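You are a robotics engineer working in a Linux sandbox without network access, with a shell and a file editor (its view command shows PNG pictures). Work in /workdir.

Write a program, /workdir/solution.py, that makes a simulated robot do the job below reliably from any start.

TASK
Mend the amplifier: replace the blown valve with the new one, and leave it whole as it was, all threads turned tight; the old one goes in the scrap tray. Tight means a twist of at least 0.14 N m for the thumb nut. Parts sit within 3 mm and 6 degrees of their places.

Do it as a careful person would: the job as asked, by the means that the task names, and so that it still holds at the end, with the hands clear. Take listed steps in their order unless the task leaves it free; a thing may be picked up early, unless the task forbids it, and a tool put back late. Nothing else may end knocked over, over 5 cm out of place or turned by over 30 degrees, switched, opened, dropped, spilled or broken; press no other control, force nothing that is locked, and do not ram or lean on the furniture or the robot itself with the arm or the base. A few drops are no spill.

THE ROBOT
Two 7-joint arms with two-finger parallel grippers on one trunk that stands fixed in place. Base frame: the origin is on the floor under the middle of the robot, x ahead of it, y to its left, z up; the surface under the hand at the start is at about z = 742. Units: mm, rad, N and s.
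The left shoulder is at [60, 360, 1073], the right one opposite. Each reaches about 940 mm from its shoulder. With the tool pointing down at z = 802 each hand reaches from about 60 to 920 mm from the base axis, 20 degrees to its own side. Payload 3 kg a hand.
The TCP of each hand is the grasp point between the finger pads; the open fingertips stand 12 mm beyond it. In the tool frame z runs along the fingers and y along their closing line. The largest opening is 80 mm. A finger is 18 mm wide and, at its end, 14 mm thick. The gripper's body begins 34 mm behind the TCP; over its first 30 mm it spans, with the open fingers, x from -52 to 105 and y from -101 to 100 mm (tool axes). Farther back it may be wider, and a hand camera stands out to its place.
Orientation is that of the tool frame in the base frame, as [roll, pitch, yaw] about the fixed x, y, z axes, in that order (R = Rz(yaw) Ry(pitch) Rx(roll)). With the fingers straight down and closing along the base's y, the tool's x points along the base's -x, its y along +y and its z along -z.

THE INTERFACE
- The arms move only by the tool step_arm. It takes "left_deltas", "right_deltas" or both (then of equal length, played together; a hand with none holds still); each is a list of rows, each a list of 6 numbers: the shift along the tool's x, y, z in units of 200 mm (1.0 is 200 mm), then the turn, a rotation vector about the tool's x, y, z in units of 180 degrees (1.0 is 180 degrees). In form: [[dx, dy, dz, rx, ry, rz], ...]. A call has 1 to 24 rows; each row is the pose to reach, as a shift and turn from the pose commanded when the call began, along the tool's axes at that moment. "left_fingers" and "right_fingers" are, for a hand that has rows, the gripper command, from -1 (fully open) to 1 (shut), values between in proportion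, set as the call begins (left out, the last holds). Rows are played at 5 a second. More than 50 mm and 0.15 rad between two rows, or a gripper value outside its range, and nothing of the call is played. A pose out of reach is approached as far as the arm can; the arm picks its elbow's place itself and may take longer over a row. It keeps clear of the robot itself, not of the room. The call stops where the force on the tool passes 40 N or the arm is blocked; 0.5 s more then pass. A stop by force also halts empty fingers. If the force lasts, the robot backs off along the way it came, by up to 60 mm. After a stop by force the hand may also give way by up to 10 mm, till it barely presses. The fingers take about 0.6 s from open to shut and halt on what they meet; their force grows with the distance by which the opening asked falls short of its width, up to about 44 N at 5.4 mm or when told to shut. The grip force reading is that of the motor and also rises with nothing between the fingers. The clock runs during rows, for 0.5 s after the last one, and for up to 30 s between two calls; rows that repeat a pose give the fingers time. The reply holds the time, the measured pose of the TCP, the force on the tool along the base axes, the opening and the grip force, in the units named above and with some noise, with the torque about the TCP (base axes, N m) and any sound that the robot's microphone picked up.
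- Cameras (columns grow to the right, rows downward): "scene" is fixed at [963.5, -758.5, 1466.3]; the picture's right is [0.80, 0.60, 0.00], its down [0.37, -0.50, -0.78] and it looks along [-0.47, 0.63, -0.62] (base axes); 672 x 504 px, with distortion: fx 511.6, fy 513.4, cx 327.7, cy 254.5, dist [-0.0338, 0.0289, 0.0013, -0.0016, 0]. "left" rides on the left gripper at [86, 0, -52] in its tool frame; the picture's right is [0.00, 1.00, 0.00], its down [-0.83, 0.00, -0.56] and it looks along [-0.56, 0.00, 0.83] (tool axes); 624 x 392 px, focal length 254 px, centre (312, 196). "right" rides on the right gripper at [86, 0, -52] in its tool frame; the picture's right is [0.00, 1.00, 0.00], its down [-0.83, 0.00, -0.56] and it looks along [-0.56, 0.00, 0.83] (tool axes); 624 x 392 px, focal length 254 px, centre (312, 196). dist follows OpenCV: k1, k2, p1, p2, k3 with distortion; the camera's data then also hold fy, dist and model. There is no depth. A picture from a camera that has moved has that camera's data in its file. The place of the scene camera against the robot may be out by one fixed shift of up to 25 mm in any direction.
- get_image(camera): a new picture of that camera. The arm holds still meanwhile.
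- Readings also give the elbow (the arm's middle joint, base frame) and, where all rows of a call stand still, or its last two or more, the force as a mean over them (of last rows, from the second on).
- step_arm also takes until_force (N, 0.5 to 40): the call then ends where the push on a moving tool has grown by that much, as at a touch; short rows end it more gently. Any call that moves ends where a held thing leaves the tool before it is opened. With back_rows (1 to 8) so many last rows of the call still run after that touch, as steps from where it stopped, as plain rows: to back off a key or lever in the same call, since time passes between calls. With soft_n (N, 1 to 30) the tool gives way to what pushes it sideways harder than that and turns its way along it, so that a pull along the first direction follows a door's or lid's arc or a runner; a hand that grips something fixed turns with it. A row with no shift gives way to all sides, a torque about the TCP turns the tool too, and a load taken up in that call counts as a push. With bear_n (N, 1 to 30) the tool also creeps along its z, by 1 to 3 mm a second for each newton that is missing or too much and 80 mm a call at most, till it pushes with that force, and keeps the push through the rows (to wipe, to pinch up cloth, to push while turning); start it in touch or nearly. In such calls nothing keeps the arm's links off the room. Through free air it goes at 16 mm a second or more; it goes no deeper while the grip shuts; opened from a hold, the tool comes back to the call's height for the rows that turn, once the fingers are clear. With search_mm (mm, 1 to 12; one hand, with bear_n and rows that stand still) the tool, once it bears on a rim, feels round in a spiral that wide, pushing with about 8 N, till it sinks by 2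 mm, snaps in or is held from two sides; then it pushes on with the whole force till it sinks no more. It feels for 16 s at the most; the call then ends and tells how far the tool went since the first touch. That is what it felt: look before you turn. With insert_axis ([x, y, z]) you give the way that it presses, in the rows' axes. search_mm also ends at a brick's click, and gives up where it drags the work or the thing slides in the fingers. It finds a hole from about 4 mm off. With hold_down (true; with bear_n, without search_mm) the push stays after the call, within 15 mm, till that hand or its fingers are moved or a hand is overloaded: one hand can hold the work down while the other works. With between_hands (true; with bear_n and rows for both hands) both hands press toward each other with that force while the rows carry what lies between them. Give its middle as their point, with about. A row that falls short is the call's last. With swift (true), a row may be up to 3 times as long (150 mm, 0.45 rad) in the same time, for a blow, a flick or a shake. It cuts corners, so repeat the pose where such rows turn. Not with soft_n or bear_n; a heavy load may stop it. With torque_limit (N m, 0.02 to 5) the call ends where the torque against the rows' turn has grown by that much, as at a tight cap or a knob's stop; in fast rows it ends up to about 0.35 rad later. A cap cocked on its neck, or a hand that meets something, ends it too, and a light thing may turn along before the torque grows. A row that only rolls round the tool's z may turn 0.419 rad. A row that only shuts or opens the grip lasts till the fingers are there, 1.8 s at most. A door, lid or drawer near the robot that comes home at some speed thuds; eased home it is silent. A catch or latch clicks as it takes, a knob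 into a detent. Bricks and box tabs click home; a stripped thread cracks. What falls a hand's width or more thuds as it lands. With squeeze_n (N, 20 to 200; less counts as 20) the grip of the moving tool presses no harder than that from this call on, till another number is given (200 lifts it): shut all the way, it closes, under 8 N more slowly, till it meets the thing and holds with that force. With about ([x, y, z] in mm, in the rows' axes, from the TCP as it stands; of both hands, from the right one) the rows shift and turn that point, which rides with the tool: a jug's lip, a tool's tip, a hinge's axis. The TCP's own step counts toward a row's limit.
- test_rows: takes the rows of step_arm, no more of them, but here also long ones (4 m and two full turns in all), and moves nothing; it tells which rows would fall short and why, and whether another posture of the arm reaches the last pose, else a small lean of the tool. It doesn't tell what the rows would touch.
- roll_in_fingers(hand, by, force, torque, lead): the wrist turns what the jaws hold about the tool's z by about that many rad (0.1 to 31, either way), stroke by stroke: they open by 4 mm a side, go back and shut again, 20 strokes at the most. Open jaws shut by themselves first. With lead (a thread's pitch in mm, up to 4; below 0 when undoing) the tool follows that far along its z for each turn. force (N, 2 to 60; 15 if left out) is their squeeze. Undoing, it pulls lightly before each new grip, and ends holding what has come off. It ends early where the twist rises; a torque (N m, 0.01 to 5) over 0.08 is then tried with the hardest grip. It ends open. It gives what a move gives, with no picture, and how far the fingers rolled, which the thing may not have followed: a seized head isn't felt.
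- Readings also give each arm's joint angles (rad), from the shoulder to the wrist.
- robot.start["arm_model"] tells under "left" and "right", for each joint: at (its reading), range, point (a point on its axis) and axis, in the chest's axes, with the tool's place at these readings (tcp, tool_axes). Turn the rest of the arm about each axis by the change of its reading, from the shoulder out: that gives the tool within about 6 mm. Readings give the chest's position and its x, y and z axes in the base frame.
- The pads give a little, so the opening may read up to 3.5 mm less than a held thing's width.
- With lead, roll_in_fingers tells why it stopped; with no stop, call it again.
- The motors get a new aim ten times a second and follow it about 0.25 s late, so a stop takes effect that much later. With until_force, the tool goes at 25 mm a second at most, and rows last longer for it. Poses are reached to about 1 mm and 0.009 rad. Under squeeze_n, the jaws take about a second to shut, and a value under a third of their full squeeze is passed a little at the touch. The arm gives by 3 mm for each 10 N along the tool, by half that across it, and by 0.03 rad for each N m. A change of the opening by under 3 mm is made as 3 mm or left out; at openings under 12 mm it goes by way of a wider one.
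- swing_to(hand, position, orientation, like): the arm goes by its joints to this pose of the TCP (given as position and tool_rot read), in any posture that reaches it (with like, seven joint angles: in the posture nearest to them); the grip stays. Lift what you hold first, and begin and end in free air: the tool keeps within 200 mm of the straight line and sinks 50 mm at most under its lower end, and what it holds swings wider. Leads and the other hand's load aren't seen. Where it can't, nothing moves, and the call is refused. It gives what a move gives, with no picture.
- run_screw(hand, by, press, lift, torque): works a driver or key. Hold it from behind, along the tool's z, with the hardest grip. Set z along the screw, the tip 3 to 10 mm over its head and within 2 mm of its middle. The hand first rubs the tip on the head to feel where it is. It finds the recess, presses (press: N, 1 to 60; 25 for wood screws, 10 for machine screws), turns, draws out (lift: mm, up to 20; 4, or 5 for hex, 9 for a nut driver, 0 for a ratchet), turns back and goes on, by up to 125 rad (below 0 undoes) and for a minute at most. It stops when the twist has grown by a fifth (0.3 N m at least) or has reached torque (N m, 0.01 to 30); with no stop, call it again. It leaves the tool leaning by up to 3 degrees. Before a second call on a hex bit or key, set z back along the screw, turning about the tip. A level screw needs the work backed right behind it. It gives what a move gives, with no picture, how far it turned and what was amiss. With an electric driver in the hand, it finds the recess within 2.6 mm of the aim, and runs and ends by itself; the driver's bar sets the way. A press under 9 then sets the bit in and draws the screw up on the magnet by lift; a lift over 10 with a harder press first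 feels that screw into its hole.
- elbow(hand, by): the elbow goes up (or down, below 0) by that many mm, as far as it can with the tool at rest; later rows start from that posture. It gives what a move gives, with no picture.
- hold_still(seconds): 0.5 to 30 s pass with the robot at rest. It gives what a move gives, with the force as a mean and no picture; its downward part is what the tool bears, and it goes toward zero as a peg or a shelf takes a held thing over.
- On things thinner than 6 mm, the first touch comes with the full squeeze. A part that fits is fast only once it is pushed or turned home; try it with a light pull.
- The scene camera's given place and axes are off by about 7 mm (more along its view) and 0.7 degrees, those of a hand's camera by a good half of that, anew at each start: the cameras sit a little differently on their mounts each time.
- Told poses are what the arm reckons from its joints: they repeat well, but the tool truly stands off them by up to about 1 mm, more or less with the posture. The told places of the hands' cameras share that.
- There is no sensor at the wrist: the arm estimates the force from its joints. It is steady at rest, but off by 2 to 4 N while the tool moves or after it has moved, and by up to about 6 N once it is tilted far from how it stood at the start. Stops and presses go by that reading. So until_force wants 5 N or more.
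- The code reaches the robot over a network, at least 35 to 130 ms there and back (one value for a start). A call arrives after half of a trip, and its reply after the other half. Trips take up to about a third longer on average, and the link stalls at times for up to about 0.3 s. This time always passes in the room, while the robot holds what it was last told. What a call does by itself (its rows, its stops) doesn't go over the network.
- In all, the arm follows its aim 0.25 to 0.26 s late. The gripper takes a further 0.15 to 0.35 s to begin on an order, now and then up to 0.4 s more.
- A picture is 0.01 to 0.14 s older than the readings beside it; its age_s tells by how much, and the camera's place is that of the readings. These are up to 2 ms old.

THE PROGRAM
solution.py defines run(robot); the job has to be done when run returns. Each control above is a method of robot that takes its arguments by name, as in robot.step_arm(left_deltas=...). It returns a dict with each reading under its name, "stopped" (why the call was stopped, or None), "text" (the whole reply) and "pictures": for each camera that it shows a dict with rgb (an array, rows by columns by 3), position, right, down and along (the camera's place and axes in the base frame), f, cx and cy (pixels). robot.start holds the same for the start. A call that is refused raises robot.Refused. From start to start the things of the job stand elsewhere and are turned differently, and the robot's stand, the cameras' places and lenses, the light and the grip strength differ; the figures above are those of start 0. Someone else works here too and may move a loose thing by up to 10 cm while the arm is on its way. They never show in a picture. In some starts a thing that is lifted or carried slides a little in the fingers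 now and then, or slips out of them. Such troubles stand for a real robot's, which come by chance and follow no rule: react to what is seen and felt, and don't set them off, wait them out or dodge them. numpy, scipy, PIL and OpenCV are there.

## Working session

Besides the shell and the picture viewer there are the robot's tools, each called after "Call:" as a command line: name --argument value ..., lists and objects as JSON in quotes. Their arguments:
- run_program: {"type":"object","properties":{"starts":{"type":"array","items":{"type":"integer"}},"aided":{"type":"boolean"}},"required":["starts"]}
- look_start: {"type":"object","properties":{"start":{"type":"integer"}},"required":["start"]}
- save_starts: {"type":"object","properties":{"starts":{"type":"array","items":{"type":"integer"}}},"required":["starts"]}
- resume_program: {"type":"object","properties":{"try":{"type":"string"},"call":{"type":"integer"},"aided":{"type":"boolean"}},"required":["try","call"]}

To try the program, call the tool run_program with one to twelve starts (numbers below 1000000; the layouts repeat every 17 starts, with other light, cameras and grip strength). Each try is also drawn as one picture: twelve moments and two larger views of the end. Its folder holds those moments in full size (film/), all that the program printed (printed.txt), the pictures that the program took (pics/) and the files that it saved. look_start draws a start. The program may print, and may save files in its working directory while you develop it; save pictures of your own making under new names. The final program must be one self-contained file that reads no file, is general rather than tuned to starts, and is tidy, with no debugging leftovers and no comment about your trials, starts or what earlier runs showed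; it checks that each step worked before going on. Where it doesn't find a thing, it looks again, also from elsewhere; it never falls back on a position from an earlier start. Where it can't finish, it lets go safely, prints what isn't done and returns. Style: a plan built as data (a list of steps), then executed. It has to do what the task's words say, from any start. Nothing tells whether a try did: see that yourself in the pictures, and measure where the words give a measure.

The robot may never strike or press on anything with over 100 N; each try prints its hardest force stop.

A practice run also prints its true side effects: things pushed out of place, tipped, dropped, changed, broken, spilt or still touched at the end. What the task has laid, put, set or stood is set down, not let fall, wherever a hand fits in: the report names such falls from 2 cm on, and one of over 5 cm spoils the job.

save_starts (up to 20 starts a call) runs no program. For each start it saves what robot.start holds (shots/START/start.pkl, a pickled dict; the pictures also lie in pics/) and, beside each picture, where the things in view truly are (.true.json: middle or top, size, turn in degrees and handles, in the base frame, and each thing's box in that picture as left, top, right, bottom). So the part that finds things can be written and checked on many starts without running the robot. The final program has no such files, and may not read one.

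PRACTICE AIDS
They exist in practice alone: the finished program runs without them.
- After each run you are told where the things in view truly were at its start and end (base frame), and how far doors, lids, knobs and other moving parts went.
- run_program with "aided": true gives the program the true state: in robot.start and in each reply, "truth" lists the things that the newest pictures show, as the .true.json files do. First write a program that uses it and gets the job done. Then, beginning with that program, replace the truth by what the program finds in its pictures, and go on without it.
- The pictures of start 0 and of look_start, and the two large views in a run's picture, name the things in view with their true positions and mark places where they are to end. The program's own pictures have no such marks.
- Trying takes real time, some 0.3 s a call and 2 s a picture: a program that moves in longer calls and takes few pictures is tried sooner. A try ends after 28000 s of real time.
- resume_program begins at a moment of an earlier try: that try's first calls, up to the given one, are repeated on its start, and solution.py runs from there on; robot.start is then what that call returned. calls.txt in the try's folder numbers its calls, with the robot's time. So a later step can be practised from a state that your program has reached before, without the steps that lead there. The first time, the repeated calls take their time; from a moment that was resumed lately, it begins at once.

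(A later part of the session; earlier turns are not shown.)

Call:
run_program --starts '[3400,3401,3402,3403,3404,3405,3406,3407,3408,3409,3410,3411]'

```text
start 3400: the program ran to its end; ended at 1492 s after 867 calls; force stops 0; side effects: none; picture: runs/056_start3400/film.png
truly, at the start (base frame, mm): valve amplifier middle [765.0, 165.0, 817.0], turned -59.0 degrees; valve cage middle [798.0, 124.0, 856.0], turned -59.0 degrees; new valve middle [465.0, -335.0, 765.0], turned -154.0 degrees; thumb nut middle [766.0, 177.0, 893.0], turned -59.0 degrees; thumb nut middle [830.0, 71.0, 893.0], turned -59.0 degrees; blown valve middle [798.0, 124.0, 842.0], turned -59.0 degrees; scrap tray top [523.0, -465.0, 754.0], turned 107.0 degrees; finger guard middle [566.0, 228.0, 755.0], turned -90.0 degrees; guard rest middle [567.0, 230.0, 747.0], turned -90.0 degrees; pickup ring middle [447.0, 221.0, 744.0], turned -90.0 degrees; tailpiece middle [457.0, 155.0, 747.0], turned -90.0 degrees; pickup ring middle [447.0, 297.0, 744.0], turned -90.0 degrees; leaflet middle [799.0, -380.0, 873.0], turned -90.0 degrees; plywood job board middle [469.0, -378.0, 754.0], turned -94.0 degrees; orange duster middle [520.0, -18.0, 762.0], its own corners [[569.0, 14.0, 741.0], [595.0, -58.0, 743.0], [475.0, 12.0, 771.0], [455.0, 55.0, 741.0]], 20% lying open; scrap tray middle [523.0, -465.0, 762.0], turned 107.0 degrees
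truly, at the end (base frame, mm): valve amplifier middle [765.0, 164.0, 817.0], turned -59.0 degrees; valve cage middle [797.0, 122.0, 856.0], turned -59.0 degrees; new valve middle [797.0, 123.0, 842.0], turned -58.0 degrees; thumb nut middle [766.0, 176.0, 893.0], turned 52.0 degrees; thumb nut middle [830.0, 70.0, 893.0], turned 32.0 degrees; blown valve middle [528.0, -464.0, 769.0], turned 24.0 degrees; scrap tray top [523.0, -465.0, 754.0], turned 107.0 degrees; scrap tray middle [523.0, -465.0, 762.0], turned 107.0 degrees; plywood job board middle [469.0, -378.0, 754.0], turned -94.0 degrees; pickup ring middle [447.0, 297.0, 744.0], turned -90.0 degrees; covered pickup middle [335.0, 221.0, 753.0], turned -90.0 degrees; pickup ring middle [447.0, 221.0, 744.0], turned -90.0 degrees
Trouble while I tried to start the near thumb nut: the thumb nut slipped out of the left hand.
Trouble while I tried to start the far thumb nut: the left hand missed the thumb nut.
The amplifier is mended.

start 3401: the program ran to its end; ended at 1109 s after 687 calls; force stops 0; side effects: none; picture: runs/056_start3401/film.png
truly, at the start (base frame, mm): valve amplifier middle [756.0, 161.0, 817.0], turned -78.0 degrees; valve cage middle [774.0, 111.0, 856.0], turned -78.0 degrees; new valve middle [523.0, -326.0, 765.0], turned -88.0 degrees; thumb nut middle [761.0, 172.0, 893.0], turned -78.0 degrees; thumb nut middle [786.0, 51.0, 893.0], turned -78.0 degrees; blown valve middle [774.0, 111.0, 842.0], turned -78.0 degrees; scrap tray top [410.0, -284.0, 754.0], turned 31.0 degrees; scrap tray middle [410.0, -284.0, 762.0], turned 31.0 degrees; polish bottle middle [370.0, 20.0, 792.0], turned -90.0 degrees; plywood job board middle [437.0, -282.0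, 754.0], turned -95.0 degrees; finger guard middle [566.0, 328.0, 755.0], turned -90.0 degrees; guard rest middle [567.0, 330.0, 747.0], turned -90.0 degrees; orange duster middle [520.0, 82.0, 762.0], its own corners [[569.0, 114.0, 741.0], [595.0, 42.0, 743.0], [475.0, 112.0, 771.0], [455.0, 155.0, 741.0]], 20% lying open; fret oil bottle middle [301.0, 20.0, 783.0], turned -90.0 degrees; leaflet middle [799.0, -280.0, 873.0], turned -90.0 degrees; pick tin middle [378.0, 95.0, 770.0], turned -90.0 degrees
truly, at the end (base frame, mm): valve amplifier middle [756.0, 160.0, 817.0], turned -78.0 degrees; valve cage middle [775.0, 111.0, 856.0], turned -78.0 degrees; new valve middle [774.0, 111.0, 842.0], turned -78.0 degrees; thumb nut middle [761.0, 172.0, 893.0], turned -52.0 degrees; thumb nut middle [787.0, 50.0, 893.0], turned -58.0 degrees; blown valve middle [409.0, -279.0, 769.0], turned 116.0 degrees; scrap tray top [410.0, -284.0, 754.0], turned 31.0 degrees; pickup ring middle [447.0, 397.0, 744.0], turned -90.0 degrees; covered pickup middle [335.0, 321.0, 753.0], turned -90.0 degrees; pickup ring middle [447.0, 321.0, 744.0], turned -90.0 degrees; scrap tray middle [410.0, -284.0, 762.0], turned 31.0 degrees; plywood job board middle [437.0, -282.0, 754.0], turned -95.0 degrees; maple caddy middle [435.0, -658.0, 753.0], turned -90.0 degrees; bridge middle [335.0, 260.0, 746.0], turned -90.0 degrees; finger guard middle [566.0, 328.0, 755.0], turned -90.0 degrees; tailpiece middle [457.0, 255.0, 747.0], turned -90.0 degrees
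The amplifier is mended.

start 3402: the program ran to its end; ended at 1134 s after 697 calls; force stops 0; side effects: none; picture: runs/056_start3402/film.png
truly, at the start (base frame, mm): valve amplifier middle [754.0, 34.0, 817.0], turned -125.0 degrees; valve cage middle [730.0, -13.0, 856.0], turned -125.0 degrees; new valve middle [419.0, -395.0, 765.0], turned -30.0 degrees; thumb nut middle [765.0, 38.0, 893.0], turned -125.0 degrees; thumb nut middle [695.0, -64.0, 893.0], turned -125.0 degrees; blown valve middle [730.0, -13.0, 842.0], turned -125.0 degrees; scrap tray top [575.0, -537.0, 752.0], turned -9.0 degrees; polish bottle middle [370.0, -180.0, 792.0], turned -90.0 degrees; orange duster middle [520.0, -118.0, 762.0], its own corners [[569.0, -86.0, 741.0], [595.0, -158.0, 743.0], [475.0, -88.0, 771.0], [455.0, -45.0, 741.0]], 20% lying open; fret oil bottle middle [301.0, -180.0, 783.0], turned -90.0 degrees; finger guard middle [566.0, 129.0, 755.0], turned -90.0 degrees; pick tin middle [378.0, -105.0, 770.0], turned -90.0 degrees; guard rest middle [567.0, 130.0, 747.0], turned -90.0 degrees; plywood job board middle [455.0, -475.0, 754.0], turned -91.0 degrees; wax jar middle [301.0, -105.0, 765.0], turned -90.0 degrees; tailpiece middle [457.0, 55.0, 747.0], turned -90.0 degrees
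truly, at the end (base frame, mm): valve amplifier middle [753.0, 34.0, 817.0], turned -125.0 degrees; valve cage middle [729.0, -12.0, 856.0], turned -125.0 degrees; new valve middle [728.0, -13.0, 842.0], turned -123.0 degrees; thumb nut middle [764.0, 38.0, 893.0], turned -42.0 degrees; thumb nut middle [693.0, -63.0, 893.0], turned -59.0 degrees; blown valve middle [590.0, -516.0, 766.0], turned 76.0 degrees; scrap tray top [575.0, -537.0, 752.0], turned -9.0 degrees; plywood job board middle [455.0, -475.0, 754.0], turned -91.0 degrees; scrap tray middle [576.0, -537.0, 760.0], turned -9.0 degrees; polish bottle middle [370.0, -180.0, 792.0], turned -90.0 degrees; fret oil bottle middle [301.0, -180.0, 783.0], turned -90.0 degrees
The amplifier is mended.

start 3403: the program ran to its end; ended at 1368 s after 841 calls; force stops 0; side effects: none; picture: runs/056_start3403/film.png
truly, at the start (base frame, mm): valve amplifier middle [793.0, 145.0, 817.0], turned -116.0 degrees; valve cage middle [777.0, 95.0, 856.0], turned -116.0 degrees; new valve middle [416.0, -618.0, 762.0], turned -40.0 degrees; thumb nut middle [804.0, 151.0, 893.0], turned -116.0 degrees; thumb nut middle [751.0, 39.0, 893.0], turned -116.0 degrees; blown valve middle [777.0, 95.0, 842.0], turned -116.0 degrees; scrap tray top [461.0, -254.0, 754.0], turned -2.0 degrees; finger guard middle [566.0, 228.0, 755.0], turned -90.0 degrees; guard rest middle [567.0, 230.0, 747.0], turned -90.0 degrees; tailpiece middle [457.0, 155.0, 747.0], turned -90.0 degrees; pickup ring middle [447.0, 221.0, 744.0], turned -90.0 degrees; pickup ring middle [447.0, 297.0, 744.0], turned -90.0 degrees; orange duster middle [520.0, -18.0, 762.0], its own corners [[569.0, 14.0, 741.0],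 [595.0, -58.0, 743.0], [475.0, 12.0, 771.0], [455.0, 55.0, 741.0]], 20% lying open; scrap tray middle [461.0, -254.0, 762.0], turned -2.0 degrees; polish bottle middle [370.0, -80.0, 792.0], turned -90.0 degrees
truly, at the end (base frame, mm): valve amplifier middle [792.0, 145.0, 817.0], turned -116.0 degrees; valve cage middle [776.0, 96.0, 856.0], turned -116.0 degrees; new valve middle [775.0, 95.0, 842.0], turned -116.0 degrees; thumb nut middle [803.0, 151.0, 893.0], turned -117.0 degrees; thumb nut middle [749.0, 39.0, 893.0], turned -25.0 degrees; blown valve middle [460.0, -249.0, 769.0], turned 80.0 degrees; scrap tray top [461.0, -254.0, 754.0], turned -2.0 degrees; plywood job board middle [422.0, -378.0, 754.0], turned -90.0 degrees; pickup ring middle [447.0, 297.0, 744.0], turned -90.0 degrees; scrap tray middle [461.0, -254.0, 762.0], turned -2.0 degrees; covered pickup middle [335.0, 221.0, 753.0], turned -90.0 degrees; pickup ring middle [447.0, 221.0, 744.0], turned -90.0 degrees
Trouble while I tried to put the near thumb nut aside: the thumb nut slipped out of the left hand.
The amplifier is mended.

start 3404: the program ran to its end; ended at 1326 s after 765 calls; force stops 1, the hardest at 40 N; side effects: none; picture: runs/056_start3404/film.png
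truly, at the start (base frame, mm): valve amplifier middle [785.0, 164.0, 817.0], turned -80.0 degrees; valve cage middle [801.0, 114.0, 856.0], turned -80.0 degrees; new valve middle [432.0, -194.0, 765.0], turned 53.0 degrees; thumb nut middle [790.0, 175.0, 893.0], turned -80.0 degrees; thumb nut middle [812.0, 53.0, 893.0], turned -80.0 degrees; blown valve middle [801.0, 114.0, 842.0], turned -80.0 degrees; scrap tray top [498.0, -317.0, 754.0], turned -147.0 degrees; leaflet middle [799.0, -280.0, 873.0], turned -90.0 degrees; finger guard middle [566.0, 329.0, 755.0], turned -90.0 degrees; tailpiece middle [457.0, 255.0, 747.0], turned -90.0 degrees; guard rest middle [567.0, 330.0, 747.0], turned -90.0 degrees; pickup ring middle [447.0, 321.0, 744.0], turned -90.0 degrees; scrap tray middle [498.0, -317.0, 762.0], turned -147.0 degrees; pickup ring middle [447.0, 397.0, 744.0], turned -90.0 degrees; orange duster middle [520.0, 82.0, 762.0], its own corners [[569.0, 114.0, 741.0], [595.0, 42.0, 743.0], [475.0, 112.0, 771.0], [455.0, 155.0, 741.0]], 20% lying open; pick tin middle [378.0, 95.0, 770.0], turned -90.0 degrees
truly, at the end (base frame, mm): valve amplifier middle [783.0, 162.0, 817.0], turned -80.0 degrees; valve cage middle [799.0, 111.0, 856.0], turned -80.0 degrees; new valve middle [798.0, 112.0, 842.0], turned -81.0 degrees; thumb nut middle [788.0, 173.0, 893.0], turned -82.0 degrees; thumb nut middle [809.0, 51.0, 893.0], turned -70.0 degrees; blown valve middle [503.0, -320.0, 769.0], turned -50.0 degrees; scrap tray top [499.0, -317.0, 754.0], turned -147.0 degrees; pickup ring middle [447.0, 397.0, 744.0], turned -90.0 degrees; covered pickup middle [335.0, 321.0, 753.0], turned -90.0 degrees; pickup ring middle [447.0, 321.0, 744.0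], turned -90.0 degrees; scrap tray middle [499.0, -317.0, 762.0], turned -147.0 degrees; plywood job board middle [406.0, -289.0, 754.0], turned -86.0 degrees; maple caddy middle [435.0, -658.0, 753.0], turned -90.0 degrees; bridge middle [335.0, 260.0, 746.0], turned -90.0 degrees; finger guard middle [566.0, 329.0, 755.0], turned -90.0 degrees; tailpiece middle [457.0, 255.0, 747.0], turned -90.0 degrees
The amplifier is mended.

start 3405: the program ran to its end; ended at 1226 s after 767 calls; force stops 0; side effects: none; picture: runs/056_start3405/film.png
truly, at the start (base frame, mm): valve amplifier middle [747.0, 50.0, 817.0], turned -111.0 degrees; valve cage middle [735.0, -1.0, 856.0], turned -111.0 degrees; new valve middle [627.0, -413.0, 758.0], turned -179.0 degrees; thumb nut middle [758.0, 57.0, 893.0], turned -111.0 degrees; thumb nut middle [712.0, -58.0, 893.0], turned -111.0 degrees; blown valve middle [735.0, -1.0, 842.0], turned -111.0 degrees; scrap tray top [376.0, -387.0, 754.0], turned 40.0 degrees; scrap tray middle [376.0, -387.0, 762.0], turned 40.0 degrees; plywood job board middle [455.0, -382.0, 754.0], turned -99.0 degrees; polish bottle middle [370.0, -80.0, 792.0], turned -90.0 degrees; orange duster middle [520.0, -18.0, 762.0], its own corners [[569.0, 14.0, 741.0], [595.0, -58.0, 743.0], [475.0, 12.0, 771.0], [455.0, 55.0, 741.0]], 20% lying open; tailpiece middle [457.0, 155.0, 747.0], turned -90.0 degrees; finger guard middle [566.0, 229.0, 755.0], turned -90.0 degrees; pick tin middle [378.0, -5.0, 770.0], turned -90.0 degrees; fret oil bottle middle [301.0, -80.0, 783.0], turned -90.0 degrees; guard rest middle [567.0, 230.0, 747.0], turned -90.0 degrees
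truly, at the end (base frame, mm): valve amplifier middle [745.0, 51.0, 817.0], turned -112.0 degrees; valve cage middle [730.0, 0.0, 856.0], turned -112.0 degrees; new valve middle [731.0, 0.0, 842.0], turned -114.0 degrees; thumb nut middle [755.0, 57.0, 893.0], turned -114.0 degrees; thumb nut middle [708.0, -58.0, 893.0], turned -68.0 degrees; blown valve middle [372.0, -382.0, 769.0], turned 123.0 degrees; scrap tray top [376.0, -387.0, 754.0], turned 40.0 degrees; scrap tray middle [376.0, -387.0, 762.0], turned 40.0 degrees; plywood job board middle [455.0, -382.0, 754.0], turned -99.0 degrees; pickup ring middle [447.0, 297.0, 744.0], turned -90.0 degrees; covered pickup middle [335.0, 221.0, 753.0], turned -90.0 degrees; pickup ring middle [447.0, 221.0, 744.0], turned -90.0 degrees
The amplifier is mended.

start 3406: the program ran to its end; ended at 1153 s after 702 calls; force stops 0; side effects: none; picture: runs/056_start3406/film.png
truly, at the start (base frame, mm): valve amplifier middle [760.0, 212.0, 817.0], turned -82.0 degrees; valve cage middle [774.0, 162.0, 856.0], turned -82.0 degrees; new valve middle [582.0, -348.0, 762.0], turned 77.0 degrees; thumb nut middle [765.0, 223.0, 893.0], turned -82.0 degrees; thumb nut middle [782.0, 100.0, 893.0], turned -82.0 degrees; blown valve middle [774.0, 162.0, 842.0], turned -82.0 degrees; scrap tray top [524.0, -177.0, 754.0], turned -21.0 degrees; leaflet middle [849.0, -330.0, 873.0], turned -90.0 degrees; scrap tray middle [524.0, -177.0, 762.0], turned -21.0 degrees; finger guard middle [616.0, 279.0, 755.0], turned -90.0 degrees; plywood job board middle [461.0, -317.0, 754.0], turned -90.0 degrees; orange duster middle [570.0, 32.0, 762.0], its own corners [[619.0, 64.0, 741.0], [645.0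, -8.0, 743.0], [525.0, 62.0, 771.0], [505.0, 105.0, 741.0]], 20% lying open; guard rest middle [617.0, 280.0, 747.0], turned -90.0 degrees; pickup ring middle [497.0, 347.0, 744.0], turned -90.0 degrees; polish bottle middle [420.0, -30.0, 792.0], turned -90.0 degrees; pickup ring middle [497.0, 271.0, 744.0], turned -90.0 degrees
truly, at the end (base frame, mm): valve amplifier middle [758.0, 212.0, 817.0], turned -83.0 degrees; valve cage middle [772.0, 160.0, 856.0], turned -83.0 degrees; new valve middle [772.0, 161.0, 842.0], turned -83.0 degrees; thumb nut middle [764.0, 222.0, 893.0], turned -85.0 degrees; thumb nut middle [779.0, 99.0, 893.0], turned -30.0 degrees; blown valve middle [523.0, -183.0, 769.0], turned -116.0 degrees; scrap tray top [524.0, -177.0, 754.0], turned -21.0 degrees; plywood job board middle [461.0, -317.0, 754.0], turned -90.0 degrees; pickup ring middle [497.0, 347.0, 744.0], turned -90.0 degrees; covered pickup middle [385.0, 271.0, 753.0], turned -90.0 degrees; pickup ring middle [497.0, 271.0, 744.0], turned -90.0 degrees; bridge middle [385.0, 210.0, 746.0], turned -90.0 degrees; maple caddy middle [485.0, -708.0, 753.0], turned -90.0 degrees
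The amplifier is mended.

start 3407: the program ran to its end; ended at 1323 s after 823 calls; force stops 0; side effects: none; picture: runs/056_start3407/film.png
truly, at the start (base frame, mm): valve amplifier middle [786.0, -107.0, 817.0], turned -107.0 degrees; valve cage middle [778.0, -159.0, 856.0], turned -107.0 degrees; new valve middle [373.0, -698.0, 765.0], turned 114.0 degrees; thumb nut middle [796.0, -99.0, 893.0], turned -107.0 degrees; thumb nut middle [760.0, -218.0, 893.0], turned -107.0 degrees; blown valve middle [778.0, -159.0, 842.0], turned -107.0 degrees; scrap tray top [485.0, -553.0, 754.0], turned 176.0 degrees; polish bottle middle [370.0, -280.0, 792.0], turned -90.0 degrees; finger guard middle [566.0, 29.0, 755.0], turned -90.0 degrees; guard rest middle [567.0, 30.0, 747.0], turned -90.0 degrees; fret oil bottle middle [301.0, -280.0, 783.0], turned -90.0 degrees; pick tin middle [378.0, -205.0, 770.0], turned -90.0 degrees; orange duster middle [520.0, -218.0, 762.0], its own corners [[569.0, -186.0, 741.0], [595.0, -258.0, 743.0], [475.0, -188.0, 771.0], [455.0, -145.0, 741.0]], 20% lying open; scrap tray middle [485.0, -553.0, 762.0], turned 176.0 degrees; pickup ring middle [447.0, 21.0, 744.0], turned -90.0 degrees; wax jar middle [301.0, -205.0, 765.0], turned -90.0 degrees
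truly, at the end (base frame, mm): valve amplifier middle [786.0, -107.0, 817.0], turned -107.0 degrees; valve cage middle [777.0, -159.0, 856.0], turned -107.0 degrees; new valve middle [777.0, -159.0, 841.0], turned -107.0 degrees; thumb nut middle [796.0, -100.0, 893.0], turned -17.0 degrees; thumb nut middle [759.0, -218.0, 893.0], turned 11.0 degrees; blown valve middle [486.0, -557.0, 769.0], turned 78.0 degrees; scrap tray top [485.0, -553.0, 754.0], turned 176.0 degrees; polish bottle middle [370.0, -280.0, 792.0], turned -90.0 degrees; scrap tray middle [485.0, -553.0, 762.0], turned 176.0 degrees; plywood job board middle [413.0, -590.0, 754.0], turned -92.0 degrees; fret oil bottle middle [301.0, -280.0, 783.0], turned -90.0 degrees; pick tin middle [378.0, -205.0, 770.0], turned -90.0 degrees; wax jar middle [301.0, -205.0, 765.0], turned -90.0 degrees; orange duster middle [520.0, -218.0, 762.0], its own corners [[569.0, -186.0, 741.0], [595.0, -258.0, 743.0], [475.0, -188.0, 771.0], [455.0, -145.0, 741.0]], 20% lying open
The amplifier is mended.

start 3408: the program ran to its end; ended at 1406 s after 784 calls; force stops 0; side effects: none; picture: runs/056_start3408/film.png
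truly, at the start (base frame, mm): valve amplifier middle [779.0, 173.0, 817.0], turned -63.0 degrees; valve cage middle [809.0, 130.0, 856.0], turned -63.0 degrees; new valve middle [489.0, -305.0, 765.0], turned -145.0 degrees; thumb nut middle [781.0, 185.0, 893.0], turned -63.0 degrees; thumb nut middle [838.0, 75.0, 893.0], turned -63.0 degrees; blown valve middle [809.0, 130.0, 842.0], turned -63.0 degrees; scrap tray top [574.0, -144.0, 751.0], turned -95.0 degrees; finger guard middle [566.0, 328.0, 755.0], turned -90.0 degrees; guard rest middle [567.0, 330.0, 747.0], turned -90.0 degrees; pickup ring middle [447.0, 321.0, 744.0], turned -90.0 degrees; pickup ring middle [447.0, 397.0, 744.0], turned -90.0 degrees; tailpiece middle [457.0, 255.0, 747.0], turned -90.0 degrees; covered pickup middle [335.0, 321.0, 753.0], turned -90.0 degrees; bridge middle [335.0, 260.0, 746.0], turned -90.0 degrees; orange duster middle [520.0, 82.0, 762.0], its own corners [[569.0, 114.0, 741.0], [595.0, 42.0, 743.0], [475.0, 112.0, 771.0], [455.0, 155.0, 741.0]], 20% lying open; scrap tray middle [575.0, -144.0, 759.0], turned -95.0 degrees
truly, at the end (base frame, mm): valve amplifier middle [779.0, 172.0, 817.0], turned -63.0 degrees; valve cage middle [807.0, 129.0, 856.0], turned -63.0 degrees; new valve middle [808.0, 129.0, 842.0], turned -62.0 degrees; thumb nut middle [780.0, 184.0, 893.0], turned -23.0 degrees; thumb nut middle [836.0, 74.0, 893.0], turned 11.0 degrees; blown valve middle [600.0, -144.0, 763.0], turned -7.0 degrees; scrap tray top [574.0, -144.0, 751.0], turned -95.0 degrees; pickup ring middle [447.0, 397.0, 744.0], turned -90.0 degrees; covered pickup middle [335.0, 321.0, 753.0], turned -90.0 degrees; pickup ring middle [447.0, 321.0, 744.0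], turned -90.0 degrees; plywood job board middle [433.0, -284.0, 754.0], turned -93.0 degrees; maple caddy middle [435.0, -658.0, 753.0], turned -90.0 degrees; bridge middle [335.0, 260.0, 746.0], turned -90.0 degrees; finger guard middle [566.0, 328.0, 755.0], turned -90.0 degrees; tailpiece middle [457.0, 255.0, 747.0], turned -90.0 degrees; guard rest middle [567.0, 330.0, 747.0], turned -90.0 degrees
The amplifier is mended.

start 3409: the program ran to its end; ended at 1361 s after 842 calls; force stops 0; side effects: none; picture: runs/056_start3409/film.png
truly, at the start (base frame, mm): valve amplifier middle [777.0, -52.0, 817.0], turned -79.0 degrees; valve cage middle [794.0, -101.0, 856.0], turned -79.0 degrees; new valve middle [473.0, -523.0, 765.0], turned 81.0 degrees; thumb nut middle [782.0, -41.0, 893.0], turned -79.0 degrees; thumb nut middle [805.0, -162.0, 893.0], turned -79.0 degrees; blown valve middle [794.0, -101.0, 842.0], turned -79.0 degrees; scrap tray top [460.0, -653.0, 754.0], turned -162.0 degrees; finger guard middle [616.0, 78.0, 755.0], turned -90.0 degrees; guard rest middle [617.0, 80.0, 747.0], turned -90.0 degrees; pickup ring middle [497.0, 147.0, 744.0], turned -90.0 degrees; pickup ring middle [497.0, 71.0, 744.0], turned -90.0 degrees
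truly, at the end (base frame, mm): valve amplifier middle [777.0, -52.0, 817.0], turned -79.0 degrees; valve cage middle [793.0, -103.0, 856.0], turned -79.0 degrees; new valve middle [793.0, -102.0, 842.0], turned -80.0 degrees; thumb nut middle [782.0, -41.0, 893.0], turned -44.0 degrees; thumb nut middle [805.0, -163.0, 893.0], turned -58.0 degrees; blown valve middle [445.0, -633.0, 768.0], turned -74.0 degrees; scrap tray top [460.0, -653.0, 754.0], turned -162.0 degrees; scrap tray middle [459.0, -653.0, 761.0], turned -162.0 degrees; polish bottle middle [420.0, -230.0, 792.0], turned -90.0 degrees; plywood job board middle [558.0, -535.0, 754.0], turned -84.0 degrees; fret oil bottle middle [351.0, -230.0, 783.0], turned -90.0 degrees
Trouble while I tried to start the near thumb nut: the right hand missed the thumb nut.
The amplifier is mended.

start 3410: the program ran to its end; ended at 1234 s after 765 calls; force stops 0; side effects: none; picture: runs/056_start3410/film.png
truly, at the start (base frame, mm): valve amplifier middle [740.0, 276.0, 817.0], turned -67.0 degrees; valve cage middle [766.0, 231.0, 856.0], turned -67.0 degrees; new valve middle [398.0, -292.0, 765.0], turned 57.0 degrees; thumb nut middle [742.0, 288.0, 893.0], turned -67.0 degrees; thumb nut middle [790.0, 174.0, 893.0], turned -67.0 degrees; blown valve middle [766.0, 231.0, 842.0], turned -67.0 degrees; scrap tray top [359.0, -142.0, 754.0], turned -136.0 degrees; leaflet middle [799.0, -180.0, 873.0], turned -90.0 degrees; finger guard middle [566.0, 428.0, 755.0], turned -90.0 degrees; guard rest middle [567.0, 430.0, 747.0], turned -90.0 degrees
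truly, at the end (base frame, mm): valve amplifier middle [738.0, 275.0, 817.0], turned -68.0 degrees; valve cage middle [764.0, 230.0, 856.0], turned -68.0 degrees; new valve middle [764.0, 229.0, 842.0], turned -69.0 degrees; thumb nut middle [741.0, 287.0, 893.0], turned 20.0 degrees; thumb nut middle [787.0, 172.0, 893.0], turned 24.0 degrees; blown valve middle [365.0, -143.0, 769.0], turned -37.0 degrees; scrap tray top [359.0, -142.0, 754.0], turned -136.0 degrees; covered pickup middle [335.0, 421.0, 753.0], turned -90.0 degrees; pickup ring middle [447.0, 497.0, 744.0], turned -90.0 degrees; pickup ring middle [447.0, 421.0, 744.0], turned -90.0 degrees; maple caddy middle [435.0, -558.0, 753.0], turned -90.0 degrees; bridge middle [335.0, 360.0, 746.0], turned -90.0 degrees; tailpiece middle [457.0, 355.0, 747.0], turned -90.0 degrees; finger guard middle [566.0, 428.0, 755.0], turned -90.0 degrees; guard rest middle [567.0, 430.0, 747.0], turned -90.0 degrees; pick tin middle [378.0, 195.0, 770.0], turned -90.0 degrees
Trouble while I tried to start the far thumb nut: the left hand missed the thumb nut.
The amplifier is mended.

start 3411: the program ran to its end; ended at 1499 s after 927 calls; force stops 0; side effects: none; picture: runs/056_start3411/film.png
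truly, at the start (base frame, mm): valve amplifier middle [718.0, -27.0, 817.0], turned -104.0 degrees; valve cage middle [713.0, -80.0, 856.0], turned -104.0 degrees; new valve middle [474.0, -419.0, 765.0], turned 144.0 degrees; thumb nut middle [727.0, -19.0, 893.0], turned -104.0 degrees; thumb nut middle [698.0, -140.0, 893.0], turned -104.0 degrees; blown valve middle [713.0, -80.0, 842.0], turned -104.0 degrees; scrap tray top [378.0, -432.0, 754.0], turned -105.0 degrees; polish bottle middle [370.0, -180.0, 792.0], turned -90.0 degrees; scrap tray middle [378.0, -432.0, 762.0], turned -105.0 degrees; fret oil bottle middle [301.0, -180.0, 783.0], turned -90.0 degrees; plywood job board middle [422.0, -476.0, 754.0], turned -95.0 degrees; pick tin middle [378.0, -105.0, 770.0], turned -90.0 degrees; wax jar middle [301.0, -105.0, 765.0], turned -90.0 degrees; orange duster middle [520.0, -118.0, 762.0], its own corners [[569.0, -86.0, 741.0], [595.0, -158.0, 743.0], [475.0, -88.0, 771.0], [455.0, -45.0, 741.0]], 20% lying open
truly, at the end (base frame, mm): valve amplifier middle [719.0, -28.0, 817.0], turned -104.0 degrees; valve cage middle [714.0, -80.0, 856.0], turned -104.0 degrees; new valve middle [714.0, -80.0, 842.0], turned -103.0 degrees; thumb nut middle [728.0, -20.0, 893.0], turned -43.0 degrees; thumb nut middle [699.0, -140.0, 893.0], turned -90.0 degrees; blown valve middle [373.0, -429.0, 769.0], turned -8.0 degrees; scrap tray top [378.0, -432.0, 754.0], turned -105.0 degrees; scrap tray middle [378.0, -432.0, 762.0], turned -105.0 degrees; plywood job board middle [422.0, -476.0, 754.0], turned -95.0 degrees; polish bottle middle [370.0, -180.0, 792.0], turned -90.0 degrees; fret oil bottle middle [301.0, -180.0, 783.0], turned -90.0 degrees
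Trouble while I tried to fit the new valve: I cannot find the stripe on the new valve.
The amplifier is mended.
```

```bash
cd /workdir; cmp solution.py sol_b.py && echo same; ls runs/056_start3404 runs/056_start3404/film; cat runs/056_start3404/printed.txt; grep -v "step_arm$\|get_image$\|hold_still$" runs/056_start3404/calls.txt | head; grep -h "40 N\|STOP" runs/03[2-6]_start*/log.txt runs/050*/log.txt | grep -v "left the tool" | cut -c1-200 | head
```

```text
same
runs/056_start3404:
calls.txt
film
film.png
pics
printed.txt
solution.py

runs/056_start3404/film:
00_0s.png
01_47s.png
02_83s.png
03_140s.png
04_206s.png
05_320s.png
06_440s.png
07_643s.png
08_752s.png
09_928s.png
10_1086s.png
11_1326s.png
The amplifier is mended.
336 597.5 s test_rows
432 739.5 s test_rows
505 840.4 s test_rows
637 1055.6 s test_rows
      [442] STOP stopped in row 1 (left hand): the force on the tool passed its limit at 44 N (the readings are from after the stop) (hand on the other arm); the commanded pose is now the measured one
```

View /workdir/runs/056_start3404/film.png

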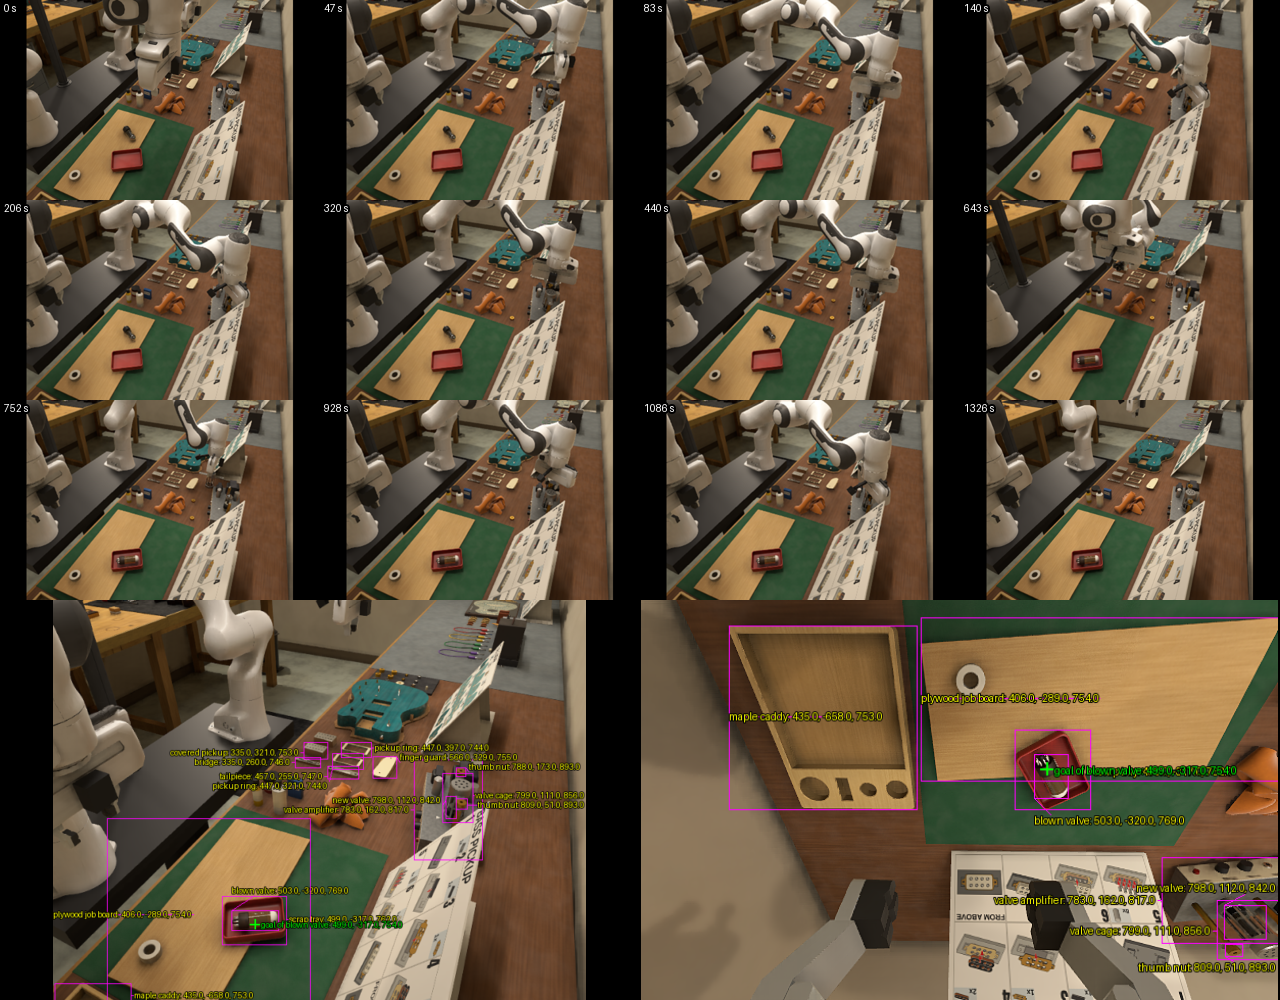

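```bash
cd /workdir && cmp solution.py sol_b.py && echo same && wc -l solution.py && grep -n "open(\|pickle\|np.load\|imread\|imwrite\|truth" solution.py | head
```

```text
same
1925 solution.py
893:    def open(self, opening):
918:        self.open(span(self.grip.width) + spare)
923:            self.open(min(max(self.reading("grip_width") + 14, 40), 80))
1085:        self.arm.open(34)
1329:        arm.open(span(grip.width) + spare)
1436:        taker.open(min(grip.width + 24, 62))
1513:        arm.open(80)
1563:        arm.open(34)
1798:        other.open(80)
1846:        arm.open(grip.width + SPARE)
```

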